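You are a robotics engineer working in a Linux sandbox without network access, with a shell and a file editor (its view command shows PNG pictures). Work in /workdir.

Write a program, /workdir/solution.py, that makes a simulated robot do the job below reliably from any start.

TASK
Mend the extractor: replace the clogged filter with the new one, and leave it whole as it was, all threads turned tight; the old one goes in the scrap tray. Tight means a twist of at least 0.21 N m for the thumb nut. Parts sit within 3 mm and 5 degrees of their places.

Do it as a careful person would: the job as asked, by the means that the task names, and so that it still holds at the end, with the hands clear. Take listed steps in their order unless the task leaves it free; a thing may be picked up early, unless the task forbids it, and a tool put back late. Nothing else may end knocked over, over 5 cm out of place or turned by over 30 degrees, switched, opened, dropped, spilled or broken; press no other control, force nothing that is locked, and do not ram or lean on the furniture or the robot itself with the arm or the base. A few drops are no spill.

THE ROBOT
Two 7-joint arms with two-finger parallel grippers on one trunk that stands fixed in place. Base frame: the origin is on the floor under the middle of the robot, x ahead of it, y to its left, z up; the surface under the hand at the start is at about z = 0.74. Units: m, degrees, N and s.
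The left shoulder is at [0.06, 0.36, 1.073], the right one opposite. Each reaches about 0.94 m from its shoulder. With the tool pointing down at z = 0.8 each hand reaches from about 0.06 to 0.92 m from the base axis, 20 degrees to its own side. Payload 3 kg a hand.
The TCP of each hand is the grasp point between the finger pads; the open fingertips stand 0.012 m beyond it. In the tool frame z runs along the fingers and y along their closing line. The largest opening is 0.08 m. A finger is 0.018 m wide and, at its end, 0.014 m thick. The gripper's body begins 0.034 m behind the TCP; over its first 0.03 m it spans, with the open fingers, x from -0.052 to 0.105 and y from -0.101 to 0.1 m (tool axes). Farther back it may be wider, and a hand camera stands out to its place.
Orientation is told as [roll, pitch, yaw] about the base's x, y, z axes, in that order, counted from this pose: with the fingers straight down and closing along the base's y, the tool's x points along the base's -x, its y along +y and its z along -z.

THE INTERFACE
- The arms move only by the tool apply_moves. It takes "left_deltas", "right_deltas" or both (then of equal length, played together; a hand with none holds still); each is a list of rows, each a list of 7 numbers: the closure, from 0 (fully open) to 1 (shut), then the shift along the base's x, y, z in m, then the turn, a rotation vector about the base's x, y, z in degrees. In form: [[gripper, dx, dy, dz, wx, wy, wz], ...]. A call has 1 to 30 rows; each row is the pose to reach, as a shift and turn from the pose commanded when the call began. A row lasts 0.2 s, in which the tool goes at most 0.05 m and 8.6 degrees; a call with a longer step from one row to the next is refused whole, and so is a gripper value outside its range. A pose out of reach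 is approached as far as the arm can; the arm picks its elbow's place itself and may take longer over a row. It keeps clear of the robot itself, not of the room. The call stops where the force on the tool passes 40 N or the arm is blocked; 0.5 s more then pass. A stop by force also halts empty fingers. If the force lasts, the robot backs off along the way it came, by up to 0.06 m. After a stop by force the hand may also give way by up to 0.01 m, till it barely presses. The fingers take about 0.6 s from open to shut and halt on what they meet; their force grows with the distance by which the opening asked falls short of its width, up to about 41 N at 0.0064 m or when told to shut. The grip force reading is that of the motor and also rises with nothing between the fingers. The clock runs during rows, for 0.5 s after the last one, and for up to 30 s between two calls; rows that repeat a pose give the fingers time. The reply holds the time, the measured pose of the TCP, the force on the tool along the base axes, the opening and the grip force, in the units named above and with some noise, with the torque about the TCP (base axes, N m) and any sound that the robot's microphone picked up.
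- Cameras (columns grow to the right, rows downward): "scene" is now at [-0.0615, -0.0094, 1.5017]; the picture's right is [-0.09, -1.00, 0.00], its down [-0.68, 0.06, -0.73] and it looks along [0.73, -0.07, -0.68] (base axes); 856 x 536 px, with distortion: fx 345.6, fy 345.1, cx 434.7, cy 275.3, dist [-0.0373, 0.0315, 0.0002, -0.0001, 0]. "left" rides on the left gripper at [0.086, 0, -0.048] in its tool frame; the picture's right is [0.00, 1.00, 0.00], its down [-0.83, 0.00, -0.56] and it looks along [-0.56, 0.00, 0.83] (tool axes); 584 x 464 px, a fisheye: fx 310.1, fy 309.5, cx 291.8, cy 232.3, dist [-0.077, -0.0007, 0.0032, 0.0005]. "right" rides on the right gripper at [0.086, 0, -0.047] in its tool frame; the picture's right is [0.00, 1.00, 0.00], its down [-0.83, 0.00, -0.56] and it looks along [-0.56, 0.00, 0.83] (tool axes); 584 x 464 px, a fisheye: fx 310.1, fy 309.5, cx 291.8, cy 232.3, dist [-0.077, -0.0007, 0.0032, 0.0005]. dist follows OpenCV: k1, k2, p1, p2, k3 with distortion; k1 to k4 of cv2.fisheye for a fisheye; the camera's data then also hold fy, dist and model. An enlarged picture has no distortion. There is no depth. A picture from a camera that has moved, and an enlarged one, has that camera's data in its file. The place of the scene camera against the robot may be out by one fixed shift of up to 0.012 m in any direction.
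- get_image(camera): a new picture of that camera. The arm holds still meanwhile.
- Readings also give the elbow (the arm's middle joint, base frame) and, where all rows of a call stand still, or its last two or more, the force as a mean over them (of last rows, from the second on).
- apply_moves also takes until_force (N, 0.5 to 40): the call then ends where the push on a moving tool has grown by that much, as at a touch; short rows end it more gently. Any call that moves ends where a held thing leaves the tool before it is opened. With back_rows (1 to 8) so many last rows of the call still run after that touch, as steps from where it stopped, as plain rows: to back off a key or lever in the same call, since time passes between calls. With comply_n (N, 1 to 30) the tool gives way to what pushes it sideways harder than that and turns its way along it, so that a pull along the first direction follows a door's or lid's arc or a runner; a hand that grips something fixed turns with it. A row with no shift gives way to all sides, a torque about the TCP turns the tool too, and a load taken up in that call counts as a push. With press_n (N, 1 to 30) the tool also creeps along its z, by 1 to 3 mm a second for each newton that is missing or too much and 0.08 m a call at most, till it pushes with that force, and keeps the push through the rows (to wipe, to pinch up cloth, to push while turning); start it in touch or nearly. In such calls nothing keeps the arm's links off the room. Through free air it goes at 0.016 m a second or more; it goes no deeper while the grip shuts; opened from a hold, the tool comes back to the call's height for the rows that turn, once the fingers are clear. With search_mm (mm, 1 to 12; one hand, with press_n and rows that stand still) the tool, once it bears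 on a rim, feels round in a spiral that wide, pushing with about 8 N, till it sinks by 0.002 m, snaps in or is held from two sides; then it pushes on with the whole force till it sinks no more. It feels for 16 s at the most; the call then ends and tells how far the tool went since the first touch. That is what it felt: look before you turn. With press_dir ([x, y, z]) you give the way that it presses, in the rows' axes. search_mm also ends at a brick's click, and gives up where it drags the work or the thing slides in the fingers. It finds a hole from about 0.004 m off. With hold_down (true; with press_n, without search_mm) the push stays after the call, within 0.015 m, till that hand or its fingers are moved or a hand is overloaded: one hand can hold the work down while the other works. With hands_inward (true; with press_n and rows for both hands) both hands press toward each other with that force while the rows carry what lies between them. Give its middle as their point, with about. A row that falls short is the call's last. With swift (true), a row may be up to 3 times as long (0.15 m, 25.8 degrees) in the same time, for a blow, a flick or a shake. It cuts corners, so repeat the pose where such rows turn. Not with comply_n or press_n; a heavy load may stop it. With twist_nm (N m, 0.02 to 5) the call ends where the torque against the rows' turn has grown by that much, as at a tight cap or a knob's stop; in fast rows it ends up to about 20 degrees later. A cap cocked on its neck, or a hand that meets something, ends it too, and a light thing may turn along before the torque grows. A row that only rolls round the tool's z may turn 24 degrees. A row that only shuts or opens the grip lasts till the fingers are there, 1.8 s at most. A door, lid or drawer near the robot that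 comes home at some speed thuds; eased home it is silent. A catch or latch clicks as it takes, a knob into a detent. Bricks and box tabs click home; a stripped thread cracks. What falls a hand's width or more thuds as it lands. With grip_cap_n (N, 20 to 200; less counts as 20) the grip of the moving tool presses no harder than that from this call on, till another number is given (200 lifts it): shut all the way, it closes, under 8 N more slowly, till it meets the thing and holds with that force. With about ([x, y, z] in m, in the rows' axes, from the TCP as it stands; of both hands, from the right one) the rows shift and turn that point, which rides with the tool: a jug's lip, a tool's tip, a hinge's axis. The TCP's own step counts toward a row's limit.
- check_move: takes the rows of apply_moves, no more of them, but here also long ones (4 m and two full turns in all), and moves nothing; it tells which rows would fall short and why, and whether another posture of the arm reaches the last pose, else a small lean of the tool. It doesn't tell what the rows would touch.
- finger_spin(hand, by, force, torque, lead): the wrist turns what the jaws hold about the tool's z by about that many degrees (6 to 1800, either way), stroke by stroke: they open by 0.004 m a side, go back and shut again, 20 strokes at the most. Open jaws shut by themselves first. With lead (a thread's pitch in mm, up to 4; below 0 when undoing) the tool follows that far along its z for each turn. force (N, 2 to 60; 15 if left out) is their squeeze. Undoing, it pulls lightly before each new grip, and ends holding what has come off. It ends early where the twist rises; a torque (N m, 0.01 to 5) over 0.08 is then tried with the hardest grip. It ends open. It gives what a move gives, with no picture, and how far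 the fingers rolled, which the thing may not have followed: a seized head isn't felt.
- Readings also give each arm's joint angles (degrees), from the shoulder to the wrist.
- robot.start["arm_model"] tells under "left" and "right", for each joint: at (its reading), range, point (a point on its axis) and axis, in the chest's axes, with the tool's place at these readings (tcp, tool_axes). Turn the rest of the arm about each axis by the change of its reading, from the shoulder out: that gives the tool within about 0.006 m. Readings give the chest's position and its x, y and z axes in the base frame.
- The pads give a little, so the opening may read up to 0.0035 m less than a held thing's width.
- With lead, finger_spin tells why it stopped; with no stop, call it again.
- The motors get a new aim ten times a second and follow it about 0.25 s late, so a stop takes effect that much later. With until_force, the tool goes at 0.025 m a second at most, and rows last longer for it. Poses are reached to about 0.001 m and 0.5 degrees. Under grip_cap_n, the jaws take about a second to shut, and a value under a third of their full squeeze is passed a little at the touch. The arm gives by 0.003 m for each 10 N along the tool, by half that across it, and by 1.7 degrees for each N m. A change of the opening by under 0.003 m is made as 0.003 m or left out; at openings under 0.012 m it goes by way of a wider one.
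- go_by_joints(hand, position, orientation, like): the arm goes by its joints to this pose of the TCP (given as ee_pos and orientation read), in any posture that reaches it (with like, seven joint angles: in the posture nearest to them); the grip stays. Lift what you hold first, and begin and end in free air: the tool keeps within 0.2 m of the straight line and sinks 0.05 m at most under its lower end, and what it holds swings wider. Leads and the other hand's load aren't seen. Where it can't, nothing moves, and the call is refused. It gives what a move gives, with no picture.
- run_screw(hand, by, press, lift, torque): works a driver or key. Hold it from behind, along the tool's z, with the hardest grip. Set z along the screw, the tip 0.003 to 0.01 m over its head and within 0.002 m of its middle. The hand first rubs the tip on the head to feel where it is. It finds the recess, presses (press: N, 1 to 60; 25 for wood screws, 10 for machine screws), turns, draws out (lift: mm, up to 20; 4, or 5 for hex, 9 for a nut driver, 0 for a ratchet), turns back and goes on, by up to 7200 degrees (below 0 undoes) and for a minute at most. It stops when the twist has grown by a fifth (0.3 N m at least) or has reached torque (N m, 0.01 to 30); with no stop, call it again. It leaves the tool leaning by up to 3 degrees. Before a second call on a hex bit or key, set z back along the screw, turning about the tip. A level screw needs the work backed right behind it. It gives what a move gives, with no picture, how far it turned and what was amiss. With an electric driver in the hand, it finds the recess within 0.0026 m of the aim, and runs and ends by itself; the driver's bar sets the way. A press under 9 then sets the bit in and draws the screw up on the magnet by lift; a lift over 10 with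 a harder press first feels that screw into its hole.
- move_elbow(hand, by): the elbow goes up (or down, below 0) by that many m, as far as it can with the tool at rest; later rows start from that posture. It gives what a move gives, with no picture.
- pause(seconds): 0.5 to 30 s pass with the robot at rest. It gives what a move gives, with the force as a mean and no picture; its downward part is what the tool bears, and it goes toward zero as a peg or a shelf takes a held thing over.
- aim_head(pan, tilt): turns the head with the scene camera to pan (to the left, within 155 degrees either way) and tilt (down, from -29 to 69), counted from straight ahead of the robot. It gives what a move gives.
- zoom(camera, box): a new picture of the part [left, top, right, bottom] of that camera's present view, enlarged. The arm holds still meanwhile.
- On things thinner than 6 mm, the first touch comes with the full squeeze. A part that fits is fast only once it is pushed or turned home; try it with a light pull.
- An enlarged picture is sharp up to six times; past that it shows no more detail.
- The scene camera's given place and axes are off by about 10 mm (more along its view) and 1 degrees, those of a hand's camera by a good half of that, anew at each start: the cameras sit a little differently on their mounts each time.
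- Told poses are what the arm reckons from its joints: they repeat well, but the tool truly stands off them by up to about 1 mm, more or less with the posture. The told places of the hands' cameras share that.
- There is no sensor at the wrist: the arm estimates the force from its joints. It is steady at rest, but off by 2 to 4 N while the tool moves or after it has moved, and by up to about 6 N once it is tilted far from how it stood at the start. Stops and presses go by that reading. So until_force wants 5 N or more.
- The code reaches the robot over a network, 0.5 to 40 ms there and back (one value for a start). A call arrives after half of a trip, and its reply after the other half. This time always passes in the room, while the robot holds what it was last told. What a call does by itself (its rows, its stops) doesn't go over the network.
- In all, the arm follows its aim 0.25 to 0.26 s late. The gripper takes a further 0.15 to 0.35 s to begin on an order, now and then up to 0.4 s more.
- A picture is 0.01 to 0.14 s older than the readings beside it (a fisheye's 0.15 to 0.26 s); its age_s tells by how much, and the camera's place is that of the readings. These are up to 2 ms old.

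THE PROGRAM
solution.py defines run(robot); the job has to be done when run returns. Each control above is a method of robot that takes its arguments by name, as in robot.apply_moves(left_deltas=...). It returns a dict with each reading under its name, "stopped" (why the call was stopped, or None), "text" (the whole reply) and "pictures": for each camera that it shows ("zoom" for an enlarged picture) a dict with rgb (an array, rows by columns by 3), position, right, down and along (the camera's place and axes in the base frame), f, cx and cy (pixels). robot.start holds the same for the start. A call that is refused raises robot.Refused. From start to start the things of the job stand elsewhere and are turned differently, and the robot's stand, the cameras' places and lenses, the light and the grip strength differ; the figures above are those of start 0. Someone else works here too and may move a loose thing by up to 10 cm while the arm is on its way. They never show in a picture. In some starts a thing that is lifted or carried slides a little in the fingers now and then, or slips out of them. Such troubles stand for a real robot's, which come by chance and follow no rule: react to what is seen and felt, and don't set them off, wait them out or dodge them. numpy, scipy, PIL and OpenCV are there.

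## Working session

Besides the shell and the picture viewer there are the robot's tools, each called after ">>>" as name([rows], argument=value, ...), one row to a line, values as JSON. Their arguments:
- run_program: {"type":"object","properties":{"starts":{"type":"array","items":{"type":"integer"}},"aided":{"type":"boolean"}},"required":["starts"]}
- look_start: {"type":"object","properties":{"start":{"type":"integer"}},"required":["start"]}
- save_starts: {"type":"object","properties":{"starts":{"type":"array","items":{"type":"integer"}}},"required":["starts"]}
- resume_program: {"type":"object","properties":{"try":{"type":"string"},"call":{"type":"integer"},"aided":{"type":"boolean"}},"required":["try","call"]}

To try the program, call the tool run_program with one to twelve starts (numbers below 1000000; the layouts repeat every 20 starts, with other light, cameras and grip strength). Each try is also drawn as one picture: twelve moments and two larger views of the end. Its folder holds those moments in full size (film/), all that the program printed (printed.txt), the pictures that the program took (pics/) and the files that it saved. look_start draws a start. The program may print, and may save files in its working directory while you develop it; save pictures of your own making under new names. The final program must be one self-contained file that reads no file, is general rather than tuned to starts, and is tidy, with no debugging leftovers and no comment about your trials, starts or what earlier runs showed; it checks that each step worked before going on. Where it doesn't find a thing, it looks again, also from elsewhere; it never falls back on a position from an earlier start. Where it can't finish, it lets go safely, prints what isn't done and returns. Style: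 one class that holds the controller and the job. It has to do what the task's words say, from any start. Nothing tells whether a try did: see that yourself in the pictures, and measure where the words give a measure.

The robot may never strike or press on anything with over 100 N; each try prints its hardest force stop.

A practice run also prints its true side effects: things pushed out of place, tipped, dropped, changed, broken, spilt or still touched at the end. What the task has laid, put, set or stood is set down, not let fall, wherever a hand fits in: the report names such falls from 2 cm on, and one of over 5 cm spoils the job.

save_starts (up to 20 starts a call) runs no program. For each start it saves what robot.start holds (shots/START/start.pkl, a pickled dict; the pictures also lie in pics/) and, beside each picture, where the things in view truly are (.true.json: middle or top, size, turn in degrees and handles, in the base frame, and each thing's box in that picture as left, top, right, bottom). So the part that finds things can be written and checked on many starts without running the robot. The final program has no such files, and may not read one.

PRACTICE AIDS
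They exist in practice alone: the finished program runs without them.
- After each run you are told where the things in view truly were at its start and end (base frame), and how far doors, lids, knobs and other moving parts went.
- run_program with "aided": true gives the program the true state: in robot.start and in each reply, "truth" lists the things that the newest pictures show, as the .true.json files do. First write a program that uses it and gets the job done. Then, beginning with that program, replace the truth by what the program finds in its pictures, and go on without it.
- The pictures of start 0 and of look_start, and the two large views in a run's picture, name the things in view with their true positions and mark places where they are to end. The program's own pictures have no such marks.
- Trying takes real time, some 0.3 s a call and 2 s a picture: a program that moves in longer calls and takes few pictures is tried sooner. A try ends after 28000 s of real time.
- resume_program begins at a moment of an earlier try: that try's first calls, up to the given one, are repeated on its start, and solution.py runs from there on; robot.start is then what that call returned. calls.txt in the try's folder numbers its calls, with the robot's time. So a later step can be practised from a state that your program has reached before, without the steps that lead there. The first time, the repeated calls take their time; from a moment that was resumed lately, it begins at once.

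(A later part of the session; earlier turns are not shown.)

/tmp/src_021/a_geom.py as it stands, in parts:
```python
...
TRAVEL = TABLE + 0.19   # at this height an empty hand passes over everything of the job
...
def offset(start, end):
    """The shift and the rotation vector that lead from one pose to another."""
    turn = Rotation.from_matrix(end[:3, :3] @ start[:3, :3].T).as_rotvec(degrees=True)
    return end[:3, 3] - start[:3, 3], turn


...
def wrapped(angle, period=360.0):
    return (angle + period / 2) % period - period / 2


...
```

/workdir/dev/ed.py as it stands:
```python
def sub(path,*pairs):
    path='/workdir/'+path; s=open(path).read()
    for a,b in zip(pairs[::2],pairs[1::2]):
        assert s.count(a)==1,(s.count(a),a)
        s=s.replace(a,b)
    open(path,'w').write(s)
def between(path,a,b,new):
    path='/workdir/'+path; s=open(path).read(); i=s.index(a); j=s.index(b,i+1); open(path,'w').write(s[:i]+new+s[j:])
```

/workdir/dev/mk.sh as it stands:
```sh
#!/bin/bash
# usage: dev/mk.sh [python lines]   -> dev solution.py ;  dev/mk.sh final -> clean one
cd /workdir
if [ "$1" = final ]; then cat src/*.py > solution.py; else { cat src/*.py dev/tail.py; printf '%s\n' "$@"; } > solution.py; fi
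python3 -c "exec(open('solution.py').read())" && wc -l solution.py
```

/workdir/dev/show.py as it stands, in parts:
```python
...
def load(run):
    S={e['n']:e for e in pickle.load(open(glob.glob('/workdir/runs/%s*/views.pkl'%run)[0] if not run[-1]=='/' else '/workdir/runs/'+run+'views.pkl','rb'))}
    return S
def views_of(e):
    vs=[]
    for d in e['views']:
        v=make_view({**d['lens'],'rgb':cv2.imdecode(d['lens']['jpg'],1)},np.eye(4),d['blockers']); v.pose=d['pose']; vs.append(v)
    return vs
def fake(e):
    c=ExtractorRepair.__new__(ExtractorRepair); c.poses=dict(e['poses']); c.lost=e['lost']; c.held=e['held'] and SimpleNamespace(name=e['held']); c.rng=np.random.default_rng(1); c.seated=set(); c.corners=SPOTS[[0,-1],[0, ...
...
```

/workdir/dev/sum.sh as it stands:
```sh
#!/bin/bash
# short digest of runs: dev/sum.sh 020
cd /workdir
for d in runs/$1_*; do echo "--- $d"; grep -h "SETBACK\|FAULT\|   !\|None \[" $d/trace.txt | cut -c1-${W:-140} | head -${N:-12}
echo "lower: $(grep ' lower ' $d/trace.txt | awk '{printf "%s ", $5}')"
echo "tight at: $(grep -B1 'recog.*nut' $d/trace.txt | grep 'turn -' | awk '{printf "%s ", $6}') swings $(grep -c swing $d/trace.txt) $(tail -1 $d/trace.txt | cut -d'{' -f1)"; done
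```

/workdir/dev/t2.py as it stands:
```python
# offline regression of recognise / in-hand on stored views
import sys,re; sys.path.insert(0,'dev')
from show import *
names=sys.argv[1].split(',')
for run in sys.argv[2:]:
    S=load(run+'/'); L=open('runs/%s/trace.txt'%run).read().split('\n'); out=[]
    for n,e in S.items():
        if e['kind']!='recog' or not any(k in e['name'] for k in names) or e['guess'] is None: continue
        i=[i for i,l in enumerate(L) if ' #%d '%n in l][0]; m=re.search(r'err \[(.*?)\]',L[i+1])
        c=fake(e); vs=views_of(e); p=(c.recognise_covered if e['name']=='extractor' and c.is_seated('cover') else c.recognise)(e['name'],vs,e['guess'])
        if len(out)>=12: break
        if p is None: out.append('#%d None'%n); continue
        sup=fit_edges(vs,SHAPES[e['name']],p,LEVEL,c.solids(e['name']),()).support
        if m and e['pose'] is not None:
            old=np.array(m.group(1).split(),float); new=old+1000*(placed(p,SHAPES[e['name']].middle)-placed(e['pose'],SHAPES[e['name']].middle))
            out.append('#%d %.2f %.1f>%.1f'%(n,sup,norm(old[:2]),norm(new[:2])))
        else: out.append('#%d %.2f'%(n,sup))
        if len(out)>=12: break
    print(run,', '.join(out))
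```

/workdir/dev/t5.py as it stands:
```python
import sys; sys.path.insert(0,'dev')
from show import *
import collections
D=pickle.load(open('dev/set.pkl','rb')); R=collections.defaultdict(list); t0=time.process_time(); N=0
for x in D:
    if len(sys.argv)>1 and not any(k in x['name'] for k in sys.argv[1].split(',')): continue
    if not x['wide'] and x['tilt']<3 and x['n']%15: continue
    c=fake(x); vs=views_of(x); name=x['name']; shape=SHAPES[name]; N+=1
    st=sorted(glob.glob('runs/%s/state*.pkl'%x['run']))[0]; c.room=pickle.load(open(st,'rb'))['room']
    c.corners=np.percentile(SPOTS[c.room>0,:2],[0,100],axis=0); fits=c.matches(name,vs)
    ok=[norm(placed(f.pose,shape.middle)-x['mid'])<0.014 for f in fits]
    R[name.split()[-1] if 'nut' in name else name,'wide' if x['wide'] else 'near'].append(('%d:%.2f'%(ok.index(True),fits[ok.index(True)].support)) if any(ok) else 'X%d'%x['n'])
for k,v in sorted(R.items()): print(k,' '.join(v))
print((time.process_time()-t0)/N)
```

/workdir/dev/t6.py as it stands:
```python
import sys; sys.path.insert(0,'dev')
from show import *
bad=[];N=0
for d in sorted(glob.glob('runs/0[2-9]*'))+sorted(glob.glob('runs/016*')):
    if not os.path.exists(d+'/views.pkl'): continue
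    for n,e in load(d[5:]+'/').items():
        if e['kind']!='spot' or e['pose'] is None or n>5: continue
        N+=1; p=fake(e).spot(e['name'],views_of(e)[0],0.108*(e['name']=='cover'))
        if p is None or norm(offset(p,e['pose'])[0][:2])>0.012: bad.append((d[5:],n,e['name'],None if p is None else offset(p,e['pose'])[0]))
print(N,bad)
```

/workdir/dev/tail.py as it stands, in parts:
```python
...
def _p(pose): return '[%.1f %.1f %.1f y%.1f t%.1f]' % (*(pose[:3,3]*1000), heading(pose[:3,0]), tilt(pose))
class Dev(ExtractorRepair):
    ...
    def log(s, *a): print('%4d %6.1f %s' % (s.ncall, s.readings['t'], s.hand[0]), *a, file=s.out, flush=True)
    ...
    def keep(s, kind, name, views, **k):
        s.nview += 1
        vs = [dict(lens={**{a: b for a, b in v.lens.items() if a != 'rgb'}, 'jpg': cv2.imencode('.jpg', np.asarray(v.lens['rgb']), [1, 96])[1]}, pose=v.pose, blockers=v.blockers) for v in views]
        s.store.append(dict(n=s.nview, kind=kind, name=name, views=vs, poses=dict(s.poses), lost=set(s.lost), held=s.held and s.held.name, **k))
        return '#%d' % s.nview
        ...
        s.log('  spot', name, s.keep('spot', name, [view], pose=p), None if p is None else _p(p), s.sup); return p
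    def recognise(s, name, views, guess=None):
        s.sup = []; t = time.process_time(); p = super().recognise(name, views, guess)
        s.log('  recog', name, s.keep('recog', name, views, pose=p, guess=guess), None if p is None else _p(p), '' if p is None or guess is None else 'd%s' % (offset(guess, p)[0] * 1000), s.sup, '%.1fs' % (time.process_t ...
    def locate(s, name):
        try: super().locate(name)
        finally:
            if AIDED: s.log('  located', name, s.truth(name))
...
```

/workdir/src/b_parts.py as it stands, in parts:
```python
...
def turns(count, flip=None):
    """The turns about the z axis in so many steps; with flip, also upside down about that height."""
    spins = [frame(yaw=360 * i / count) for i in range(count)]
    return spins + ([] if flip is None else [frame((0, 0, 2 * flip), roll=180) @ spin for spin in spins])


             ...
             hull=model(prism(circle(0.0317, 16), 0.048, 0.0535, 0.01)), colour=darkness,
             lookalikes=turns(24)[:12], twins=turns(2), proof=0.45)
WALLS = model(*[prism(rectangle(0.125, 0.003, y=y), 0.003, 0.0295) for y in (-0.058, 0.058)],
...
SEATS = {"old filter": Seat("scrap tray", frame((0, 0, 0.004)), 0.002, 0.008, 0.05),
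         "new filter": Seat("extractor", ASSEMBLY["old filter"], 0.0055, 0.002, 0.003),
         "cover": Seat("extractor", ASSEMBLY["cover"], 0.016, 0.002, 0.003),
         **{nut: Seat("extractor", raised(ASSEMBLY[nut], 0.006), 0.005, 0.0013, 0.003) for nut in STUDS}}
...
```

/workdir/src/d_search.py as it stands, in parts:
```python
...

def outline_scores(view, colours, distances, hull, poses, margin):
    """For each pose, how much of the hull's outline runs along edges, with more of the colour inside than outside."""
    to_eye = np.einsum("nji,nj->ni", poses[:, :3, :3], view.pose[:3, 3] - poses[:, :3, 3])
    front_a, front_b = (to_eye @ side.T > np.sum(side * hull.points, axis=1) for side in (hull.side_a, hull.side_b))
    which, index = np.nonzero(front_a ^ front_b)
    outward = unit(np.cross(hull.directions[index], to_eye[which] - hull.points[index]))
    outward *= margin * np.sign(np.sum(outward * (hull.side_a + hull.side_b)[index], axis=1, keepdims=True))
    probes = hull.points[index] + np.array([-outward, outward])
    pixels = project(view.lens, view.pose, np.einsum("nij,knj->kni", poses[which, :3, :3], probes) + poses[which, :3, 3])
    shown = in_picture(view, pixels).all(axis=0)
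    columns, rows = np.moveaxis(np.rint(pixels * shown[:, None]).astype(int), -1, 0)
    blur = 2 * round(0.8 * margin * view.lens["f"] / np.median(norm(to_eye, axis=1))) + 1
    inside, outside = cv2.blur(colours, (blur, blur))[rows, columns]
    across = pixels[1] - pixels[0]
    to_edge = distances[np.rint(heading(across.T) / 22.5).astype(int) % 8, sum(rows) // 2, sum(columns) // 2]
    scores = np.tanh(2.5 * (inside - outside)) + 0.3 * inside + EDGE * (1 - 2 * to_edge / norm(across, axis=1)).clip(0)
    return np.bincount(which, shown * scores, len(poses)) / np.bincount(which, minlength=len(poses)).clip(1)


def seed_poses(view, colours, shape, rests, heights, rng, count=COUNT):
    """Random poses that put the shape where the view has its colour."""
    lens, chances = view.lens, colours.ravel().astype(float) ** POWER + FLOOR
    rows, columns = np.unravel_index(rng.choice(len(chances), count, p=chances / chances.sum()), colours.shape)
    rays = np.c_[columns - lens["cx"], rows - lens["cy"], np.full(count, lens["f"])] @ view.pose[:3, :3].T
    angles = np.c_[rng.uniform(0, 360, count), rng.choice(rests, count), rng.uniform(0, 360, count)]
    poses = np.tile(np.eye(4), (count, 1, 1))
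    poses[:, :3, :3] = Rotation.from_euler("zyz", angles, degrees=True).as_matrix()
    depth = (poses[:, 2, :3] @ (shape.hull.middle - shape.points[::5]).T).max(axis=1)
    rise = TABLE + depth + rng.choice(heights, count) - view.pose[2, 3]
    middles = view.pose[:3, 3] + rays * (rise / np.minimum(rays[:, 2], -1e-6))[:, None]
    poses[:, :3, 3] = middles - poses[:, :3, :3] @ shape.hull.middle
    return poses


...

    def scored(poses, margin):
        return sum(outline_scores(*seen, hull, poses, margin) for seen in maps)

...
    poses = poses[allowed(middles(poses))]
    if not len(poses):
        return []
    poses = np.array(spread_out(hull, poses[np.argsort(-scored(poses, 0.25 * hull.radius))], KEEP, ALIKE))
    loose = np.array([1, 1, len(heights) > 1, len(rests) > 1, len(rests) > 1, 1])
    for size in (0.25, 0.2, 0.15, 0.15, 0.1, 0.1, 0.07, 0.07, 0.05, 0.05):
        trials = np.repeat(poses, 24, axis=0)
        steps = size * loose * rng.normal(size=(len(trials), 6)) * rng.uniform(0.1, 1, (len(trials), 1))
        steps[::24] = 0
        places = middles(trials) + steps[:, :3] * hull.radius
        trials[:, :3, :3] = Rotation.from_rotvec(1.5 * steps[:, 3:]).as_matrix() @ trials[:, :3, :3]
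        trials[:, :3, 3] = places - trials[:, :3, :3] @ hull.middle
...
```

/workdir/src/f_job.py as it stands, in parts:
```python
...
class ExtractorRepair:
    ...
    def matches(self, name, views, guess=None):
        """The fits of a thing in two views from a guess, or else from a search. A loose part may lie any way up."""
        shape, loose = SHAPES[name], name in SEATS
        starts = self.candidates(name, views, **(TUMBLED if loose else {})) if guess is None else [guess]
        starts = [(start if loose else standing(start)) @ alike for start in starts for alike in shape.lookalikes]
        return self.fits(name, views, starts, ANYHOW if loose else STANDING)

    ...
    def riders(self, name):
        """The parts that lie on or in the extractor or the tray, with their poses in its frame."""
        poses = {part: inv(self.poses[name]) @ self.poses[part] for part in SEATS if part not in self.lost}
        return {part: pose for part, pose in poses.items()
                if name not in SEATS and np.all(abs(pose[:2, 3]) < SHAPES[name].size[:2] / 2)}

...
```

```bash
cd /workdir; python3 - <<'E'
import sys; sys.path.insert(0,'dev')
from ed import *
sub('src/d_search.py','def outline_scores(view, colours, distances, hull, poses, margin):','def outline_scores(view, colours, distances, shape, poses, margin):',
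'''    """For each pose, how much of the hull's outline runs along edges, with more of the colour inside than outside."""
''','''    """For each pose, how much of the hull's outline runs along edges, with more of the colour inside than outside.

    Mere darkness tells less than a strong colour, so there the edges count for more.
    """
    hull, weight = shape.hull, EDGE if shape.colour is darkness else 0.5
''','+ EDGE * (1','+ weight * (1','outline_scores(*seen, hull,','outline_scores(*seen, shape,')
E
cat > dev/t7.py <<'E'
import sys; sys.path.insert(0,'dev')
from show import *
for d in sorted(glob.glob('runs/02*')):
    out=[]; seen=set()
    for n,e in load(d[5:]+'/').items():
        c=fake(e)
        if e['kind']!='recog' or e['pose'] is None or e['name'] in SEATS: continue
        key=(e['name'],tuple(sorted(c.riders(e['name']))))
        if key in seen or 'cover' in key[1]: continue
        seen.add(key); f=c.matches(e['name'],views_of(e))
        out.append('%s%s #%d %s'%(e['name'][0],len(key[1]),n,'X' if not f else '%.2f/%.0f/%.0f'%(f[0].support,1000*norm(offset(f[0].pose,e['pose'])[0]),wrapped(offset(f[0].pose,e['pose'])[1][2],180))))
    print(d[-3:],' | '.join(out[:5]))
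E
t(){ echo "$@"; env "$@" python3 dev/t5.py | grep wide; env "$@" python3 dev/t6.py; }
(t EDGE=4 COUNT=8000 POWER=1 KEEP=80 ALIKE=4; EDGE=4 COUNT=8000 POWER=1 KEEP=80 ALIKE=4 python3 dev/t7.py) > /tmp/a & t EDGE=5 COUNT=12000 POWER=1 KEEP=100 ALIKE=5 > /tmp/b; wait; cat /tmp/a /tmp/b
```

```text
EDGE=4 COUNT=8000 POWER=1 KEEP=80 ALIKE=4
('cover', 'wide') 0:0.87 0:0.88 0:0.92 0:0.90 0:0.85 0:0.72 0:0.85
('new filter', 'wide') 0:0.91 X62 0:0.56 0:0.88 0:0.84 0:0.84 0:0.75 0:0.84 0:0.65 0:0.91 0:0.90 0:0.86 0:0.90 0:0.87 X185 0:0.88 0:0.94
('nut', 'wide') 0:0.85 0:0.96 0:0.93 0:0.94 0:0.84 0:0.78 0:0.97 0:0.96 1:0.58 0:0.68 2:0.53 0:0.73 0:0.95 0:0.74
('old filter', 'wide') 0:0.95 0:0.77 0:0.98 0:0.93
79 [('020_start203', 5, 'scrap tray', array([-0.013,  0.004,  0.017])), ('020_start206', 2, 'scrap tray', array([-0.014,  0.003,  0.014]))]
200 e1 #32 0.75/0/-0 | s0 #38 0.96/1/-0 | e0 #45 0.83/0/0 | e1 #52 X
201 e1 #32 0.77/0/0 | s0 #34 0.94/0/-0 | e0 #41 0.84/0/-0 | e1 #48 0.82/0/0
202 e1 #32 0.76/0/0 | s0 #34 0.98/2/0 | e0 #51 0.85/0/0 | e1 #61 0.76/0/-0
203 e1 #35 0.76/0/0 | s0 #37 0.98/4/0 | e0 #46 X | e1 #53 0.75/0/0
205 e1 #32 0.78/0/0 | s0 #34 0.91/0/-0 | e0 #42 0.86/0/-0 | e1 #49 0.81/0/-0
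206 e1 #32 0.60/1/2 | s0 #34 0.94/6/1
211 e1 #32 0.79/0/0 | s0 #38 0.96/4/0
213 e1 #32 0.77/0/0 | s0 #34 0.94/5/-0 | e0 #41 0.83/0/-0 | e1 #48 0.77/0/-0
207 e1 #40 0.75/0/0 | s0 #42 0.97/0/0 | s1 #47 0.98/0/-0 | e0 #59 X | e1 #70 0.88/0/-0
208 e1 #45 0.69/1/-1 | s0 #47 0.89/0/-0 | e0 #60 0.85/0/-0 | e1 #72 0.80/0/-0 | s1 #129 0.87/0/0
209 e1 #36 0.77/0/-0 | s0 #38 0.94/0/0 | e0 #45 0.84/0/-0 | e1 #52 0.78/0/0
210 e1 #41 0.50/0/-3 | s0 #43 0.92/0/0 | s1 #49 0.93/0/-0 | e0 #56 0.84/0/-0 | e1 #63 0.79/0/0
EDGE=5 COUNT=12000 POWER=1 KEEP=100 ALIKE=5
('cover', 'wide') 0:0.87 0:0.88 0:0.93 0:0.90 0:0.85 0:0.84 0:0.84
('new filter', 'wide') 0:0.92 2:0.48 0:0.71 0:0.87 0:0.83 0:0.81 1:0.48 0:0.82 1:0.49 0:0.91 0:0.91 0:0.81 0:0.90 0:0.87 0:0.75 0:0.77 0:0.95
('nut', 'wide') 0:0.88 0:0.94 0:0.90 0:0.94 0:0.83 0:0.76 0:0.97 0:0.97 0:0.74 0:0.58 0:0.70 0:0.74 0:0.95 0:0.82
('old filter', 'wide') 0:0.93 0:0.80 0:0.98 0:0.93
79 [('020_start203', 5, 'scrap tray', array([-0.014,  0.005,  0.017])), ('020_start206', 2, 'scrap tray', array([-0.014,  0.003,  0.014]))]
```

```bash
cd /workdir; python3 - <<'E'
import sys; sys.path.insert(0,'dev')
from ed import *
sub('src/d_search.py','EDGE if','5 if','count=COUNT','count=12000',' ** POWER + FLOOR',' + 1e-9','KEEP, ALIKE','100, 5')
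sub('src/b_parts.py','turns(24)[:12]','turns(36)[:18]')
E
python3 dev/t7.py | grep -o "[es][01] #[0-9]* X" > /tmp/a & python3 dev/t2.py nut,filter,cover,tray 020_start202 020_start211 021_start208 | cut -c1-400; wait; cat /tmp/a; sed -n 55,110p src/d_search.py
```

```text
020_start202 #9 0.95 1.0>1.0, #12 0.96 0.9>0.9, #16 0.86 0.8>0.8, #18 0.93 0.9>0.9, #21 0.97 0.6>0.6, #25 0.97 1.2>1.2, #27 0.89 0.3>0.5, #31 0.80 0.7>0.7, #33 0.85 1.2>1.2, #34 0.98 0.7>1.1, #40 None, #42 0.87 1.4>1.4
020_start211 #9 0.96 0.4>0.5, #12 0.97 0.6>0.6, #16 0.95 0.5>0.5, #18 0.95 0.8>0.8, #21 0.97 0.3>0.3, #25 0.97 0.2>0.2, #27 0.91 0.5>0.5, #31 0.91 0.9>0.6, #33 0.88 0.6>0.5, #37 0.85 0.3>0.2, #38 0.96 1.1>0.8, #43 0.81 0.6>0.7
021_start208 #8 0.92 1.3>1.3, #9 0.95 0.5>0.5, #11 0.88 0.9>0.4, #12 0.97 0.7>0.7, #16 0.97 1.1>1.1, #17 0.92 0.9>1.0, #18 0.94 0.7>0.7, #20 0.89 1.2>1.2, #21 0.95 0.9>0.9, #25 0.80 1.0>1.0, #29 0.93 3.3>1.3, #30 0.92 1.1>1.1
            break
    return chosen


def search(views, shape, allowed, rng, rests=(0,), heights=(0,)):
    """The poses at which the shape's outline stands out most, best first.

    allowed tells where the shape's middle may be; rests are the tilts and heights the heights above the
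    table to start from. With a choice of these, the climb changes them too.
    """
    hull, maps = shape.hull, [(view, shape.colour(view.rgb), edge_distances(view)) for view in views]

    def middles(poses):
        return poses[:, :3, :3] @ hull.middle + poses[:, :3, 3]

    def scored(poses, margin):
        return sum(outline_scores(*seen, shape, poses, margin) for seen in maps)

    poses = np.concatenate([seed_poses(view, colours, shape, rests, heights, rng) for view, colours, _ in maps])
    poses = poses[allowed(middles(poses))]
    if not len(poses):
        return []
    poses = np.array(spread_out(hull, poses[np.argsort(-scored(poses, 0.25 * hull.radius))], 100, 5))
    loose = np.array([1, 1, len(heights) > 1, len(rests) > 1, len(rests) > 1, 1])
    for size in (0.25, 0.2, 0.15, 0.15, 0.1, 0.1, 0.07, 0.07, 0.05, 0.05):
        trials = np.repeat(poses, 24, axis=0)
        steps = size * loose * rng.normal(size=(len(trials), 6)) * rng.uniform(0.1, 1, (len(trials), 1))
        steps[::24] = 0
        places = middles(trials) + steps[:, :3] * hull.radius
        trials[:, :3, :3] = Rotation.from_rotvec(1.5 * steps[:, 3:]).as_matrix() @ trials[:, :3, :3]
        trials[:, :3, 3] = places - trials[:, :3, :3] @ hull.middle
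        scores = scored(trials, max(size * hull.radius, 0.0015)).reshape(-1, 24)
        poses, scores = trials[24 * np.arange(len(poses)) + scores.argmax(axis=1)], scores.max(axis=1)
    poses = poses[np.argsort(-scores)]
    return spread_out(hull, poses[allowed(middles(poses))], 8, 2)


def has_colour(views, shape, pose, solids):
    """Whether the shape's colour shows where it should. Of a filter, only the ends need to be dark."""
    points = placed(pose, shape.hull.middle + 0.7 * (shape.hull.points - shape.hull.middle))
    shares = [0.0]
    for view in views:
        pixels = project(view.lens, view.pose, points)
        shown = in_picture(view, pixels) & ~hidden(points, view.pose[:3, 3], solids + view.blockers)
        shares += list(sample(shape.colour(view.rgb), pixels[None])[0, shown])
    return np.mean(shares) >= 0.5 * (pose[2, 2] ** 2 if shape is FILTER else shape is not BODY)


def bare_table(view, spots, cell):
    """For a grid of spots on the table, how far the bare table top reaches all around each."""
    pixels = project(view.lens, view.pose, spots)
    shown = in_picture(view, pixels)
    shade = np.log(cv2.medianBlur(sample(view.rgb, pixels), 3) + 10)
    plain = shown & (cv2.morphologyEx(shade, cv2.MORPH_GRADIENT, np.ones((3, 3))).max(axis=2) < 0.12)
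    patches = ndimage.label(plain)[0]
    largest = patches == np.argmax(np.bincount(patches.ravel(), plain.ravel()))
```

```bash
cd /workdir; sed -i 's/def recognise(s, name, views, guess=None):/def recognise(s, name, views, guess):/' dev/tail.py
python3 - <<'E'
import sys; sys.path.insert(0,'dev')
from ed import *
sub('dev/tail.py','''    def locate(s, name):''','''    def matches(s, name, views, guess=None):
        f = super().matches(name, views, guess)
        if guess is None and s.aim[2, 3] > TRAVEL + 0.05: s.log('  wide', name, s.keep('recog', name, views, pose=f[0].pose if f else None, guess=None), [_p(x.pose) + '%.2f' % x.support for x in f[:2]])
        return f
    def locate(s, name):''')
E
dev/mk.sh "LIMIT=3200"
```

```text
1435 solution.py
```

>>> run_program(starts=[312,314,315,316,317,318,319,302,306,311,304,307])

```text
start 312: the program ran to its end; ended at 1279 s after 927 calls; force stops 0; side effects: none; picture: runs/022_start312/film.png
truly, at the start (base frame, m): fume extractor middle [0.496, 0.027, 0.802], turned -36.0 degrees; new filter middle [0.602, 0.27, 0.775], turned 96.0 degrees; filter cover middle [0.496, 0.027, 0.86], turned -36.0 degrees; thumb nut middle [0.452, 0.059, 0.861], turned -36.0 degrees; thumb nut middle [0.541, -0.005, 0.861], turned -36.0 degrees; clogged filter middle [0.496, 0.027, 0.818], turned -36.0 degrees; scrap tray inside top [0.626, -0.237, 0.744], turned -111.0 degrees; scrap tray middle [0.626, -0.237, 0.755], turned -111.0 degrees; spares tray middle [0.646, 0.259, 0.744], turned -77.0 degrees; fume extractor leaflet middle [0.928, -0.033, 0.873], turned -81.0 degrees
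truly, at the end (base frame, m): fume extractor middle [0.499, 0.024, 0.802], turned -37.0 degrees; new filter middle [0.499, 0.023, 0.818], turned 87.0 degrees; filter cover middle [0.499, 0.022, 0.86], turned -37.0 degrees; thumb nut middle [0.455, 0.057, 0.861], turned 18.0 degrees; thumb nut middle [0.542, -0.01, 0.861], turned 4.0 degrees; clogged filter middle [0.627, -0.238, 0.774], turned -31.0 degrees; scrap tray inside top [0.626, -0.237, 0.744], turned -111.0 degrees
The second nut is tight at 0.40 N m.
The first nut is tight at 0.39 N m.
The filter is replaced.

start 314: the program ran to its end; ended at 1244 s after 884 calls; force stops 0; side effects: none; picture: runs/022_start314/film.png
truly, at the start (base frame, m): fume extractor middle [0.699, 0.099, 0.802], turned -77.0 degrees; new filter middle [0.63, 0.307, 0.775], turned 159.0 degrees; filter cover middle [0.699, 0.099, 0.86], turned -77.0 degrees; thumb nut middle [0.686, 0.153, 0.861], turned -77.0 degrees; thumb nut middle [0.711, 0.045, 0.861], turned -77.0 degrees; clogged filter middle [0.699, 0.099, 0.818], turned -77.0 degrees; scrap tray inside top [0.652, -0.179, 0.744], turned -87.0 degrees; scrap tray middle [0.652, -0.179, 0.755], turned -87.0 degrees; spares tray middle [0.648, 0.309, 0.744], turned -92.0 degrees; fume extractor leaflet middle [0.905, 0.063, 0.873], turned -90.0 degrees
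truly, at the end (base frame, m): fume extractor middle [0.693, 0.091, 0.802], turned -77.0 degrees; new filter middle [0.693, 0.09, 0.818], turned 154.0 degrees; filter cover middle [0.693, 0.09, 0.86], turned -77.0 degrees; thumb nut middle [0.681, 0.145, 0.861], turned -21.0 degrees; thumb nut middle [0.706, 0.037, 0.861], turned -21.0 degrees; clogged filter middle [0.652, -0.179, 0.774], turned -71.0 degrees; scrap tray inside top [0.652, -0.179, 0.744], turned -87.0 degrees
The second nut is tight at 0.40 N m.
The first nut is tight at 0.42 N m.
The filter is replaced.

start 315: the program ran to its end; ended at 1327 s after 956 calls; force stops 0; side effects: none; picture: runs/022_start315/film.png
truly, at the start (base frame, m): fume extractor middle [0.542, 0.058, 0.802], turned -138.0 degrees; new filter middle [0.599, 0.264, 0.775], turned -83.0 degrees; filter cover middle [0.542, 0.058, 0.86], turned -138.0 degrees; thumb nut middle [0.583, 0.095, 0.861], turned -138.0 degrees; thumb nut middle [0.501, 0.022, 0.861], turned -138.0 degrees; clogged filter middle [0.542, 0.058, 0.818], turned -138.0 degrees; scrap tray inside top [0.635, -0.176, 0.744], turned -102.0 degrees; spares tray middle [0.554, 0.259, 0.744], turned -83.0 degrees; scrap tray middle [0.635, -0.176, 0.755], turned -102.0 degrees
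truly, at the end (base frame, m): fume extractor middle [0.543, 0.059, 0.802], turned -140.0 degrees; new filter middle [0.544, 0.059, 0.818], turned -78.0 degrees; filter cover middle [0.544, 0.06, 0.86], turned -140.0 degrees; thumb nut middle [0.585, 0.094, 0.861], turned -89.0 degrees; thumb nut middle [0.501, 0.024, 0.861], turned -91.0 degrees; clogged filter middle [0.635, -0.176, 0.774], turned -147.0 degrees; scrap tray inside top [0.635, -0.176, 0.744], turned -102.0 degrees
The second nut is tight at 0.39 N m.
The first nut is tight at 0.45 N m.
The filter is replaced.

start 316: the program ran to its end; ended at 1256 s after 900 calls; force stops 0; side effects: none; picture: runs/022_start316/film.png
truly, at the start (base frame, m): fume extractor middle [0.675, 0.029, 0.802], turned -57.0 degrees; new filter middle [0.615, 0.343, 0.775], turned -91.0 degrees; filter cover middle [0.675, 0.029, 0.86], turned -57.0 degrees; thumb nut middle [0.645, 0.075, 0.861], turned -57.0 degrees; thumb nut middle [0.705, -0.017, 0.861], turned -57.0 degrees; clogged filter middle [0.675, 0.029, 0.818], turned -57.0 degrees; scrap tray inside top [0.635, -0.19, 0.744], turned -86.0 degrees; spares tray middle [0.652, 0.309, 0.744], turned -102.0 degrees; scrap tray middle [0.635, -0.19, 0.755], turned -86.0 degrees
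truly, at the end (base frame, m): fume extractor middle [0.676, 0.027, 0.802], turned -58.0 degrees; new filter middle [0.676, 0.026, 0.818], turned -92.0 degrees; filter cover middle [0.676, 0.027, 0.86], turned -57.0 degrees; thumb nut middle [0.646, 0.073, 0.861], turned 2.0 degrees; thumb nut middle [0.705, -0.02, 0.861], turned 20.0 degrees; clogged filter middle [0.635, -0.19, 0.774], turned -56.0 degrees; scrap tray inside top [0.635, -0.19, 0.744], turned -86.0 degrees
The second nut is tight at 0.39 N m.
The first nut is tight at 0.48 N m.
The filter is replaced.

start 317: the program ran to its end; ended at 1263 s after 918 calls; force stops 0; side effects: none; picture: runs/022_start317/film.png
truly, at the start (base frame, m): fume extractor middle [0.51, 0.078, 0.802], turned -36.0 degrees; new filter middle [0.602, 0.291, 0.775], turned -65.0 degrees; filter cover middle [0.51, 0.078, 0.86], turned -36.0 degrees; thumb nut middle [0.465, 0.11, 0.861], turned -36.0 degrees; thumb nut middle [0.554, 0.045, 0.861], turned -36.0 degrees; clogged filter middle [0.51, 0.078, 0.818], turned -36.0 degrees; scrap tray inside top [0.576, -0.17, 0.744], turned -78.0 degrees; scrap tray middle [0.576, -0.17, 0.755], turned -78.0 degrees; spares tray middle [0.603, 0.34, 0.744], turned -88.0 degrees; fume extractor leaflet middle [0.887, 0.057, 0.873], turned -102.0 degrees
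truly, at the end (base frame, m): fume extractor middle [0.51, 0.074, 0.802], turned -36.0 degrees; new filter middle [0.511, 0.073, 0.818], turned -78.0 degrees; filter cover middle [0.51, 0.075, 0.86], turned -37.0 degrees; thumb nut middle [0.466, 0.106, 0.861], turned 6.0 degrees; thumb nut middle [0.555, 0.041, 0.861], turned 18.0 degrees; clogged filter middle [0.577, -0.17, 0.774], turned -35.0 degrees; scrap tray inside top [0.576, -0.17, 0.744], turned -78.0 degrees
Trying again: the fingers missed the first nut.
solution.py:395: RuntimeWarning: overflow encountered in multiply
  scores = np.tanh(2.5 * (inside - outside)) + 0.3 * inside + weight * (1 - 2 * to_edge / norm(across, axis=1)).clip(0)
The second nut is tight at 0.38 N m.
The first nut is tight at 0.39 N m.
The filter is replaced.

start 318: the program ran to its end; ended at 1299 s after 910 calls; force stops 0; side effects: none; picture: runs/022_start318/film.png
truly, at the start (base frame, m): fume extractor middle [0.743, -0.003, 0.802], turned -83.0 degrees; new filter middle [0.644, 0.185, 0.775], turned -89.0 degrees; filter cover middle [0.743, -0.003, 0.86], turned -83.0 degrees; thumb nut middle [0.737, 0.051, 0.861], turned -83.0 degrees; thumb nut middle [0.75, -0.058, 0.861], turned -83.0 degrees; clogged filter middle [0.743, -0.003, 0.818], turned -83.0 degrees; scrap tray inside top [0.704, -0.3, 0.744], turned -99.0 degrees; spares tray middle [0.599, 0.184, 0.744], turned -89.0 degrees; yellow t-shirt middle [0.799, 0.467, 0.772], its own corners (two of the hem, then the upper outer ends) [[0.795, 0.546, 0.741], [0.803, 0.474, 0.741], [0.701, 0.418, 0.741], [0.876, 0.522, 0.741]], the middle of its top edge [0.777, 0.383, 0.745], 20% lying open; scrap tray middle [0.704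, -0.3, 0.755], turned -99.0 degrees
truly, at the end (base frame, m): fume extractor middle [0.743, -0.004, 0.802], turned -86.0 degrees; new filter middle [0.743, -0.004, 0.818], turned -91.0 degrees; filter cover middle [0.744, -0.003, 0.86], turned -87.0 degrees; thumb nut middle [0.74, 0.051, 0.861], turned -102.0 degrees; thumb nut middle [0.747, -0.059, 0.861], turned -42.0 degrees; clogged filter middle [0.704, -0.3, 0.774], turned -84.0 degrees; scrap tray inside top [0.704, -0.3, 0.744], turned -99.0 degrees
Trying again: the second nut has moved.
solution.py:395: RuntimeWarning: overflow encountered in multiply
  scores = np.tanh(2.5 * (inside - outside)) + 0.3 * inside + weight * (1 - 2 * to_edge / norm(across, axis=1)).clip(0)
The second nut is tight at 0.45 N m.
The first nut is tight at 0.56 N m.
The filter is replaced.

start 319: the program ran to its end; ended at 1367 s after 994 calls; force stops 1, the hardest at 40 N; side effects: none; picture: runs/022_start319/film.png
truly, at the start (base frame, m): fume extractor middle [0.757, 0.076, 0.802], turned -96.0 degrees; new filter middle [0.713, 0.356, 0.775], turned -157.0 degrees; filter cover middle [0.757, 0.076, 0.86], turned -96.0 degrees; thumb nut middle [0.763, 0.13, 0.861], turned -96.0 degrees; thumb nut middle [0.751, 0.021, 0.861], turned -96.0 degrees; clogged filter middle [0.757, 0.076, 0.818], turned -96.0 degrees; scrap tray inside top [0.726, -0.169, 0.744], turned -105.0 degrees; scrap tray middle [0.726, -0.169, 0.755], turned -105.0 degrees; spares tray middle [0.72, 0.309, 0.744], turned -97.0 degrees
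truly, at the end (base frame, m): fume extractor middle [0.756, 0.074, 0.802], turned -93.0 degrees; new filter middle [0.756, 0.073, 0.818], turned -152.0 degrees; filter cover middle [0.756, 0.074, 0.86], turned -93.0 degrees; thumb nut middle [0.759, 0.129, 0.861], turned -34.0 degrees; thumb nut middle [0.753, 0.019, 0.861], turned 47.0 degrees; clogged filter middle [0.726, -0.169, 0.774], turned -89.0 degrees; scrap tray inside top [0.726, -0.169, 0.744], turned -105.0 degrees
Trying again: the new filter has moved.
Trying again: the second nut slipped out of the fingers.
The second nut is tight at 0.38 N m.
The first nut is tight at 0.44 N m.
The filter is replaced.

start 302: the program ran to its end; ended at 1265 s after 877 calls; force stops 0; side effects: none; picture: runs/022_start302/film.png
truly, at the start (base frame, m): fume extractor middle [0.748, 0.062, 0.802], turned -110.0 degrees; new filter middle [0.666, 0.276, 0.775], turned -97.0 degrees; filter cover middle [0.748, 0.062, 0.86], turned -110.0 degrees; thumb nut middle [0.767, 0.113, 0.861], turned -110.0 degrees; thumb nut middle [0.729, 0.01, 0.861], turned -110.0 degrees; clogged filter middle [0.748, 0.062, 0.818], turned -110.0 degrees; scrap tray inside top [0.611, -0.166, 0.744], turned -97.0 degrees; scrap tray middle [0.611, -0.166, 0.755], turned -97.0 degrees; spares tray middle [0.622, 0.282, 0.744], turned -97.0 degrees
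truly, at the end (base frame, m): fume extractor middle [0.747, 0.061, 0.802], turned -109.0 degrees; new filter middle [0.747, 0.061, 0.818], turned -97.0 degrees; filter cover middle [0.748, 0.061, 0.86], turned -109.0 degrees; thumb nut middle [0.765, 0.113, 0.861], turned -64.0 degrees; thumb nut middle [0.729, 0.009, 0.861], turned -61.0 degrees; clogged filter middle [0.61, -0.166, 0.774], turned -111.0 degrees; scrap tray inside top [0.611, -0.166, 0.744], turned -97.0 degrees
The second nut is tight at 0.39 N m.
The first nut is tight at 0.39 N m.
The filter is replaced.

start 306: the program ran to its end; ended at 1371 s after 1021 calls; force stops 0; side effects: none; picture: runs/022_start306/film.png
truly, at the start (base frame, m): fume extractor middle [0.672, -0.105, 0.802], turned -157.0 degrees; new filter middle [0.739, 0.101, 0.775], turned -139.0 degrees; filter cover middle [0.672, -0.105, 0.86], turned -157.0 degrees; thumb nut middle [0.723, -0.084, 0.861], turned -157.0 degrees; thumb nut middle [0.622, -0.127, 0.861], turned -157.0 degrees; clogged filter middle [0.672, -0.105, 0.818], turned -157.0 degrees; scrap tray inside top [0.777, -0.351, 0.744], turned -117.0 degrees; spares tray middle [0.771, 0.128, 0.744], turned -82.0 degrees
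truly, at the end (base frame, m): fume extractor middle [0.676, -0.1, 0.802], turned -163.0 degrees; new filter middle [0.677, -0.1, 0.818], turned -147.0 degrees; filter cover middle [0.676, -0.099, 0.86], turned -163.0 degrees; thumb nut middle [0.729, -0.084, 0.861], turned -107.0 degrees; thumb nut middle [0.624, -0.116, 0.861], turned -105.0 degrees; clogged filter middle [0.778, -0.351, 0.774], turned -162.0 degrees; scrap tray inside top [0.777, -0.351, 0.744], turned -117.0 degrees
Trying again: the cover slipped out of the fingers.
The second nut is tight at 0.43 N m.
The first nut is tight at 0.38 N m.
The filter is replaced.

start 311: the program ran to its end; ended at 1301 s after 957 calls; force stops 0; side effects: none; picture: runs/022_start311/film.png
truly, at the start (base frame, m): fume extractor middle [0.785, 0.125, 0.802], turned -88.0 degrees; new filter middle [0.644, 0.334, 0.775], turned 13.0 degrees; filter cover middle [0.785, 0.125, 0.86], turned -88.0 degrees; thumb nut middle [0.783, 0.18, 0.861], turned -88.0 degrees; thumb nut middle [0.786, 0.07, 0.861], turned -88.0 degrees; clogged filter middle [0.785, 0.125, 0.818], turned -88.0 degrees; scrap tray inside top [0.731, -0.131, 0.744], turned -97.0 degrees; scrap tray middle [0.731, -0.131, 0.755], turned -97.0 degrees; spares tray middle [0.652, 0.356, 0.744], turned -84.0 degrees
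truly, at the end (base frame, m): fume extractor middle [0.783, 0.124, 0.802], turned -88.0 degrees; new filter middle [0.783, 0.124, 0.818], turned 13.0 degrees; filter cover middle [0.784, 0.125, 0.86], turned -88.0 degrees; thumb nut middle [0.781, 0.179, 0.861], turned -41.0 degrees; thumb nut middle [0.785, 0.069, 0.861], turned -40.0 degrees; clogged filter middle [0.73, -0.132, 0.774], turned -82.0 degrees; scrap tray inside top [0.731, -0.131, 0.744], turned -97.0 degrees
The second nut is tight at 0.47 N m.
The first nut is tight at 0.44 N m.
The filter is replaced.

start 304: the program ran to its end; ended at 1248 s after 893 calls; force stops 0; side effects: none; picture: runs/022_start304/film.png
truly, at the start (base frame, m): fume extractor middle [0.607, -0.007, 0.802], turned -39.0 degrees; new filter middle [0.674, 0.2, 0.775], turned 41.0 degrees; filter cover middle [0.607, -0.007, 0.86], turned -39.0 degrees; thumb nut middle [0.564, 0.027, 0.861], turned -39.0 degrees; thumb nut middle [0.65, -0.042, 0.861], turned -39.0 degrees; clogged filter middle [0.607, -0.007, 0.818], turned -39.0 degrees; scrap tray inside top [0.738, -0.221, 0.744], turned -91.0 degrees; spares tray middle [0.689, 0.216, 0.744], turned -72.0 degrees; scrap tray middle [0.738, -0.221, 0.755], turned -91.0 degrees
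truly, at the end (base frame, m): fume extractor middle [0.609, -0.011, 0.802], turned -32.0 degrees; new filter middle [0.609, -0.011, 0.818], turned 46.0 degrees; filter cover middle [0.61, -0.01, 0.86], turned -32.0 degrees; thumb nut middle [0.563, 0.018, 0.861], turned 26.0 degrees; thumb nut middle [0.656, -0.04, 0.861], turned 17.0 degrees; clogged filter middle [0.737, -0.221, 0.774], turned -31.0 degrees; scrap tray inside top [0.738, -0.22, 0.744], turned -91.0 degrees
The second nut is tight at 0.48 N m.
The first nut is tight at 0.41 N m.
The filter is replaced.

start 307: the program ran to its end; ended at 1240 s after 872 calls; force stops 0; side effects: none; picture: runs/022_start307/film.png
truly, at the start (base frame, m): fume extractor middle [0.562, 0.086, 0.802], turned -111.0 degrees; new filter middle [0.554, 0.249, 0.775], turned -34.0 degrees; filter cover middle [0.562, 0.086, 0.86], turned -111.0 degrees; thumb nut middle [0.582, 0.138, 0.861], turned -111.0 degrees; thumb nut middle [0.543, 0.035, 0.861], turned -111.0 degrees; clogged filter middle [0.562, 0.086, 0.818], turned -111.0 degrees; scrap tray inside top [0.648, -0.195, 0.744], turned -96.0 degrees; spares tray middle [0.59, 0.285, 0.744], turned -90.0 degrees; scrap tray middle [0.648, -0.195, 0.755], turned -96.0 degrees; yellow t-shirt middle [0.749, 0.567, 0.772], its own corners (two of the hem, then the upper outer ends) [[0.744, 0.646, 0.741], [0.753, 0.574, 0.741], [0.651, 0.518, 0.741], [0.826, 0.622, 0.741]], the middle of its top edge [0.727, 0.483, 0.745], 20% lying open; fume extractor leaflet middle [0.902, 0.073, 0.873], turned -73.0 degrees
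truly, at the end (base frame, m): fume extractor middle [0.561, 0.085, 0.802], turned -108.0 degrees; new filter middle [0.561, 0.084, 0.818], turned -43.0 degrees; filter cover middle [0.562, 0.085, 0.86], turned -108.0 degrees; thumb nut middle [0.578, 0.137, 0.861], turned -57.0 degrees; thumb nut middle [0.544, 0.032, 0.861], turned -54.0 degrees; clogged filter middle [0.647, -0.195, 0.774], turned -114.0 degrees; scrap tray inside top [0.648, -0.195, 0.744], turned -96.0 degrees
The second nut is tight at 0.40 N m.
The first nut is tight at 0.41 N m.
The filter is replaced.
```

```bash
cd /workdir; N=6 dev/sum.sh 022 | cut -c1-170
```

```text
--- runs/022_start302
lower: 0.6 -0.3 -0.7 -0.9 -1.3 0.0 1.1 -0.2 
tight at: 51 45  swings 6  877 1264.9 r end cpu 27 elbow 0.384 
--- runs/022_start304
lower: 0.0 1.0 0.4 -0.3 -0.7 0.3 -0.1 0.1 
tight at: 45 33  swings 7  893 1248.0 r end cpu 29 elbow 0.4141 
--- runs/022_start306
 573  766.3 r    ! stopped in row 5 (right hand): the held thing left the tool; the commanded pose is now the measured one
 573  766.3 r SETBACK RuntimeError: the cover slipped out of the fingers
lower: 0.5 0.4 0.4 -0.4 3.3 4.6 3.2 0.2 0.2 0.0 4.6 4.5 4.8 4.9 -0.1 
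tight at: 33 42  swings 6 1021 1371.2 r end cpu 31 elbow 0.3483 
--- runs/022_start307
lower: 0.1 -0.0 -0.0 -1.2 -0.2 0.3 -0.2 -0.2 
tight at: 42 39  swings 7  872 1239.9 r end cpu 27 elbow 0.4532 
--- runs/022_start311
lower: 0.2 0.1 0.2 -0.5 0.3 -0.6 0.3 0.2 3.3 3.9 -0.3 
tight at: 48 48  swings 7  957 1301.3 r end cpu 29 elbow 0.3871 
--- runs/022_start312
lower: -0.9 0.1 -0.2 -1.0 -0.6 0.4 4.4 5.6 4.6 0.8 -0.1 
tight at: 60  swings 9  927 1278.8 r end cpu 27 elbow 0.3851 
--- runs/022_start314
lower: -0.3 0.4 0.6 0.2 -0.8 0.1 0.8 0.1 
tight at: 39 36  swings 7  884 1244.2 r end cpu 31 elbow 0.402 
--- runs/022_start315
lower: 0.4 0.5 0.7 0.3 -0.0 6.6 17.1 17.8 1.7 0.2 4.9 5.1 0.1 
tight at: 45 45  swings 8  956 1326.8 r end cpu 29 elbow 0.3902 
--- runs/022_start316
lower: -0.1 0.1 0.1 -1.0 -1.4 0.3 0.1 0.8 
tight at: 33 48  swings 7  900 1255.7 r end cpu 27 elbow 0.4041 
--- runs/022_start317
 584  771.4 l SETBACK RuntimeError: the fingers missed the first nut
lower: 0.1 0.3 -0.8 -0.9 -0.4 0.1 -0.3 0.5 
tight at: 54 42  swings 5  918 1262.8 r end cpu 33 elbow 0.3601 
--- runs/022_start318
 636  862.4 l SETBACK RuntimeError: the second nut has moved
lower: 0.8 0.4 -0.3 0.2 -1.8 -0.2 -0.3 -0.2 
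tight at: 51 51  swings 11  910 1298.5 r end cpu 31 elbow 0.3731 
--- runs/022_start319
 475  669.6 l SETBACK RuntimeError: the new filter has moved
 580  792.6 l    ! stopped in row 1 (left hand): the force on the tool passed its limit at 40 N (the readings are from after the stop); the 
 714  931.4 l    ! stopped in row 6 (left hand): the held thing left the tool; the commanded pose is now the measured one
 714  931.4 l SETBACK RuntimeError: the second nut slipped out of the fingers
lower: 0.8 -0.5 -0.3 -0.6 0.3 -0.7 -1.4 0.1 0.8 
tight at: 33 45  swings 7  994 1367.1 r end cpu 37 elbow 0.41 
```

```bash
cd /workdir; grep -B6 -A8 "SETBACK" runs/022_start317/trace.txt | cut -c1-160; echo; grep -B5 -A3 "SETBACK\|   !" runs/022_start319/trace.txt | cut -c1-160; echo; grep -B4 -A4 SETBACK runs/022_start306/trace.txt | cut -c1-160
```

```text
 562  744.5 l == bring first nut True
 569  753.3 l   recog first nut #55 [710.6 173.6 740.0 y-15.7 t0.0] d[0.1 0.  0. ] [['0.97/142', '0.69/198']] 0.2s
 575  761.0 l   recog cover #56 [508.3 74.8 848.1 y147.1 t0.0] d[-0.7  0.3  0.1] [['0.90/342', '0.96/238']] 0.2s
 575  761.0 l   grasps [(0, 0.1), (0, 0.2), (0, 0.2), (0, 0.2), (0, 0.3)] 0.1s
 576  761.0 l   plan pitch 0 q 0 from [710.6 173.6 755.0 y-30.7 t0.0] to [555.3 44.6 874.0 y-47.7 t0.0] direct 0.1s
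 580  766.2 l   confirm first nut #57 0.89/71 [-0.1  0.   0. ]
 584  771.4 l SETBACK RuntimeError: the fingers missed the first nut
 592  781.1 l   recog first nut #58 None  [[], []] 1.7s
 598  789.7 l   wide first nut #59 ['[628.0 219.8 737.6 y-5.8 t8.6]0.94', '[625.1 218.1 737.7 y66.5 t8.0]0.93']
 604  798.8 l   recog first nut #60 [626.9 218.1 740.0 y-14.8 t0.0] d[-1.1 -1.7  2.4] [['0.96/142', '0.69/198']] 0.1s
 610  806.3 l   recog cover #61 [508.3 75.1 848.0 y147.1 t0.0] d[-0.7  0.8 -0. ] [['0.91/342', '0.97/238']] 0.2s
 610  806.3 l   grasps [(0, 0.3), (0, 0.4), (0, 0.5), (0, 0.5), (0, 0.5)] 0.1s
 611  806.3 l   plan pitch 0 q 0 from [626.9 218.1 755.0 y-59.8 t0.0] to [555.4 44.8 874.0 y-47.6 t0.0] direct 0.1s
 615  811.3 l   confirm first nut #62 0.93/71 [0.4 0.2 0. ]
 621  817.5 l   inhand #63 0.87/64 [ 1.1 -0.3 -1. ] [-0.  0.  0.] w 0.0267

 464  655.5 l   recog new filter #44 [713.0 355.4 744.2 y126.3 t0.0] d[ 4.  -2.7 -1.7] [['0.86/339']] 0.2s
 470  663.6 l   recog extractor #45 [755.8 74.5 740.0 y87.9 t0.0] d[-0.2  0.1  0. ] [['0.85/562']] 0.7s
 470  663.6 l   grasps [(0, 1.2), (0, 1.2), (0, 1.2), (0, 1.2), (0, 1.2)] 0.4s
 471  663.6 l   plan pitch 0 q 0 from [713.0 355.4 792.2 y-23.7 t0.0] to [755.8 74.5 836.0 y-32.1 t0.0] direct 0.1s
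 475  669.6 l   confirm new filter #46 0.14/171 [1.3 1.7 0. ]
 475  669.6 l SETBACK RuntimeError: the new filter has moved
 483  678.5 l   recog new filter #47 None  [[], ['0.54/80']] 2.2s
 490  688.4 l   wide new filter #48 ['[687.9 283.8 745.1 y6.9 t2.0]0.97', '[687.9 283.7 744.9 y142.0 t1.9]0.97']
 496  697.3 l   recog new filter #49 [687.6 282.0 744.4 y10.6 t0.0] d[-0.3 -1.8 -0.7] [['0.86/336']] 0.2s
--
 559  767.5 l   recog cover #56 [585.6 59.3 737.2 y89.9 t0.0] d[-0.  -0.1 -2.8] [['0.82/303', '0.81/226']] 0.2s
 565  775.0 l   recog extractor #57 [756.0 74.8 740.0 y87.9 t0.0] d[-0.1  0.6  0. ] [['0.80/504']] 0.7s
 565  775.0 l   grasps [(0, 0.2)] 0.0s
 566  775.0 l   plan pitch 0 q 0 from [585.6 59.3 756.7 y-90.1 t0.0] to [756.0 74.8 867.5 y-92.1 t0.0] direct 0.0s
 570  782.4 l   confirm cover #58 0.65/133 [-1.1 -0.1  0. ]
 580  792.6 l    ! stopped in row 1 (left hand): the force on the tool passed its limit at 40 N (the readings are from after the stop); the commanded pose is no
 581  792.6 l   inhand #59 0.92/114 [ 0.6 -0.7 -1.2] [-0.1  0.4 -0.1] w 0.0133
 585  799.4 l   confirm extractor #60 0.70/65 [ 0.1 -0.2  0. ]
 586  799.4 l   inhand #61 0.92/113 [-0.1 -0.2 -0.4] [ 0.1 -0.8  0. ] w 0.0133
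--
 695  910.7 l   recog cover #71 [756.6 74.3 848.0 y87.9 t0.0] d[ 0.9 -0.2  0. ] [['0.93/314', '0.95/210']] 0.2s
 695  910.7 l   grasps [(0, 0.1), (0, 0.2), (0, 0.2), (0, 0.3), (0, 0.3)] 0.0s
 696  910.7 l   plan pitch 0 q 0 from [594.9 150.6 755.0 y-58.0 t0.0] to [758.3 129.1 874.0 y-77.5 t0.0] direct 0.1s
 700  916.9 l   confirm second nut #72 0.92/71 [-0.2 -0.5  0. ]
 712  928.1 l   inhand #73 0.76/64 [-0.3 -0.4 -0.4] [-0.1 -0.2  0. ] w 0.0266
 714  931.4 l    ! stopped in row 6 (left hand): the held thing left the tool; the commanded pose is now the measured one
 714  931.4 l SETBACK RuntimeError: the second nut slipped out of the fingers
 722  940.3 l   wide second nut #74 ['[629.9 146.8 740.6 y-106.6 t12.2]0.96', '[630.3 147.3 741.0 y-168.8 t15.4]0.93']
 728  949.0 l   recog second nut #75 [627.6 145.7 740.0 y-108.6 t0.0] d[-2.3 -1.1 -0.6] [['0.97/142', '0.78/198']] 0.2s
 734  956.2 l   recog cover #76 [756.7 74.5 847.8 y87.8 t0.0] d[ 0.9  0.3 -0.2] [['0.88/314', '0.96/210']] 0.2s

 556  746.8 r   plan pitch 0 q 0 from [595.1 41.5 759.5 y29.8 t0.0] to [673.6 -105.2 867.5 y23.2 t0.0] direct 0.0s
 560  752.6 r   confirm cover #52 0.88/134 [0.1 0.2 0. ]
 572  764.1 r   inhand #53 0.82/115 [ 1.3  0.6 -0.5] [-0.1 -0.2  0.4] w 0.0133
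 573  766.3 r    ! stopped in row 5 (right hand): the held thing left the tool; the commanded pose is now the measured one
 573  766.3 r SETBACK RuntimeError: the cover slipped out of the fingers
 581  776.0 r   wide cover #54 ['[595.2 38.4 740.5 y-149.3 t1.3]0.82', '[595.1 38.5 740.3 y-149.2 t0.5]0.81']
 587  785.4 r   recog cover #55 [594.9 38.7 740.0 y-149.3 t0.0] d[-0.2  0.2 -0.5] [['0.80/330', '0.82/226']] 0.2s
 593  793.0 r   recog extractor #56 [673.4 -105.1 740.0 y-156.8 t0.0] d[-0.2  0.1  0. ] [['0.81/496']] 0.7s
 593  793.0 r   grasps [(0, 0.3), (0, 1.0)] 0.0s
```

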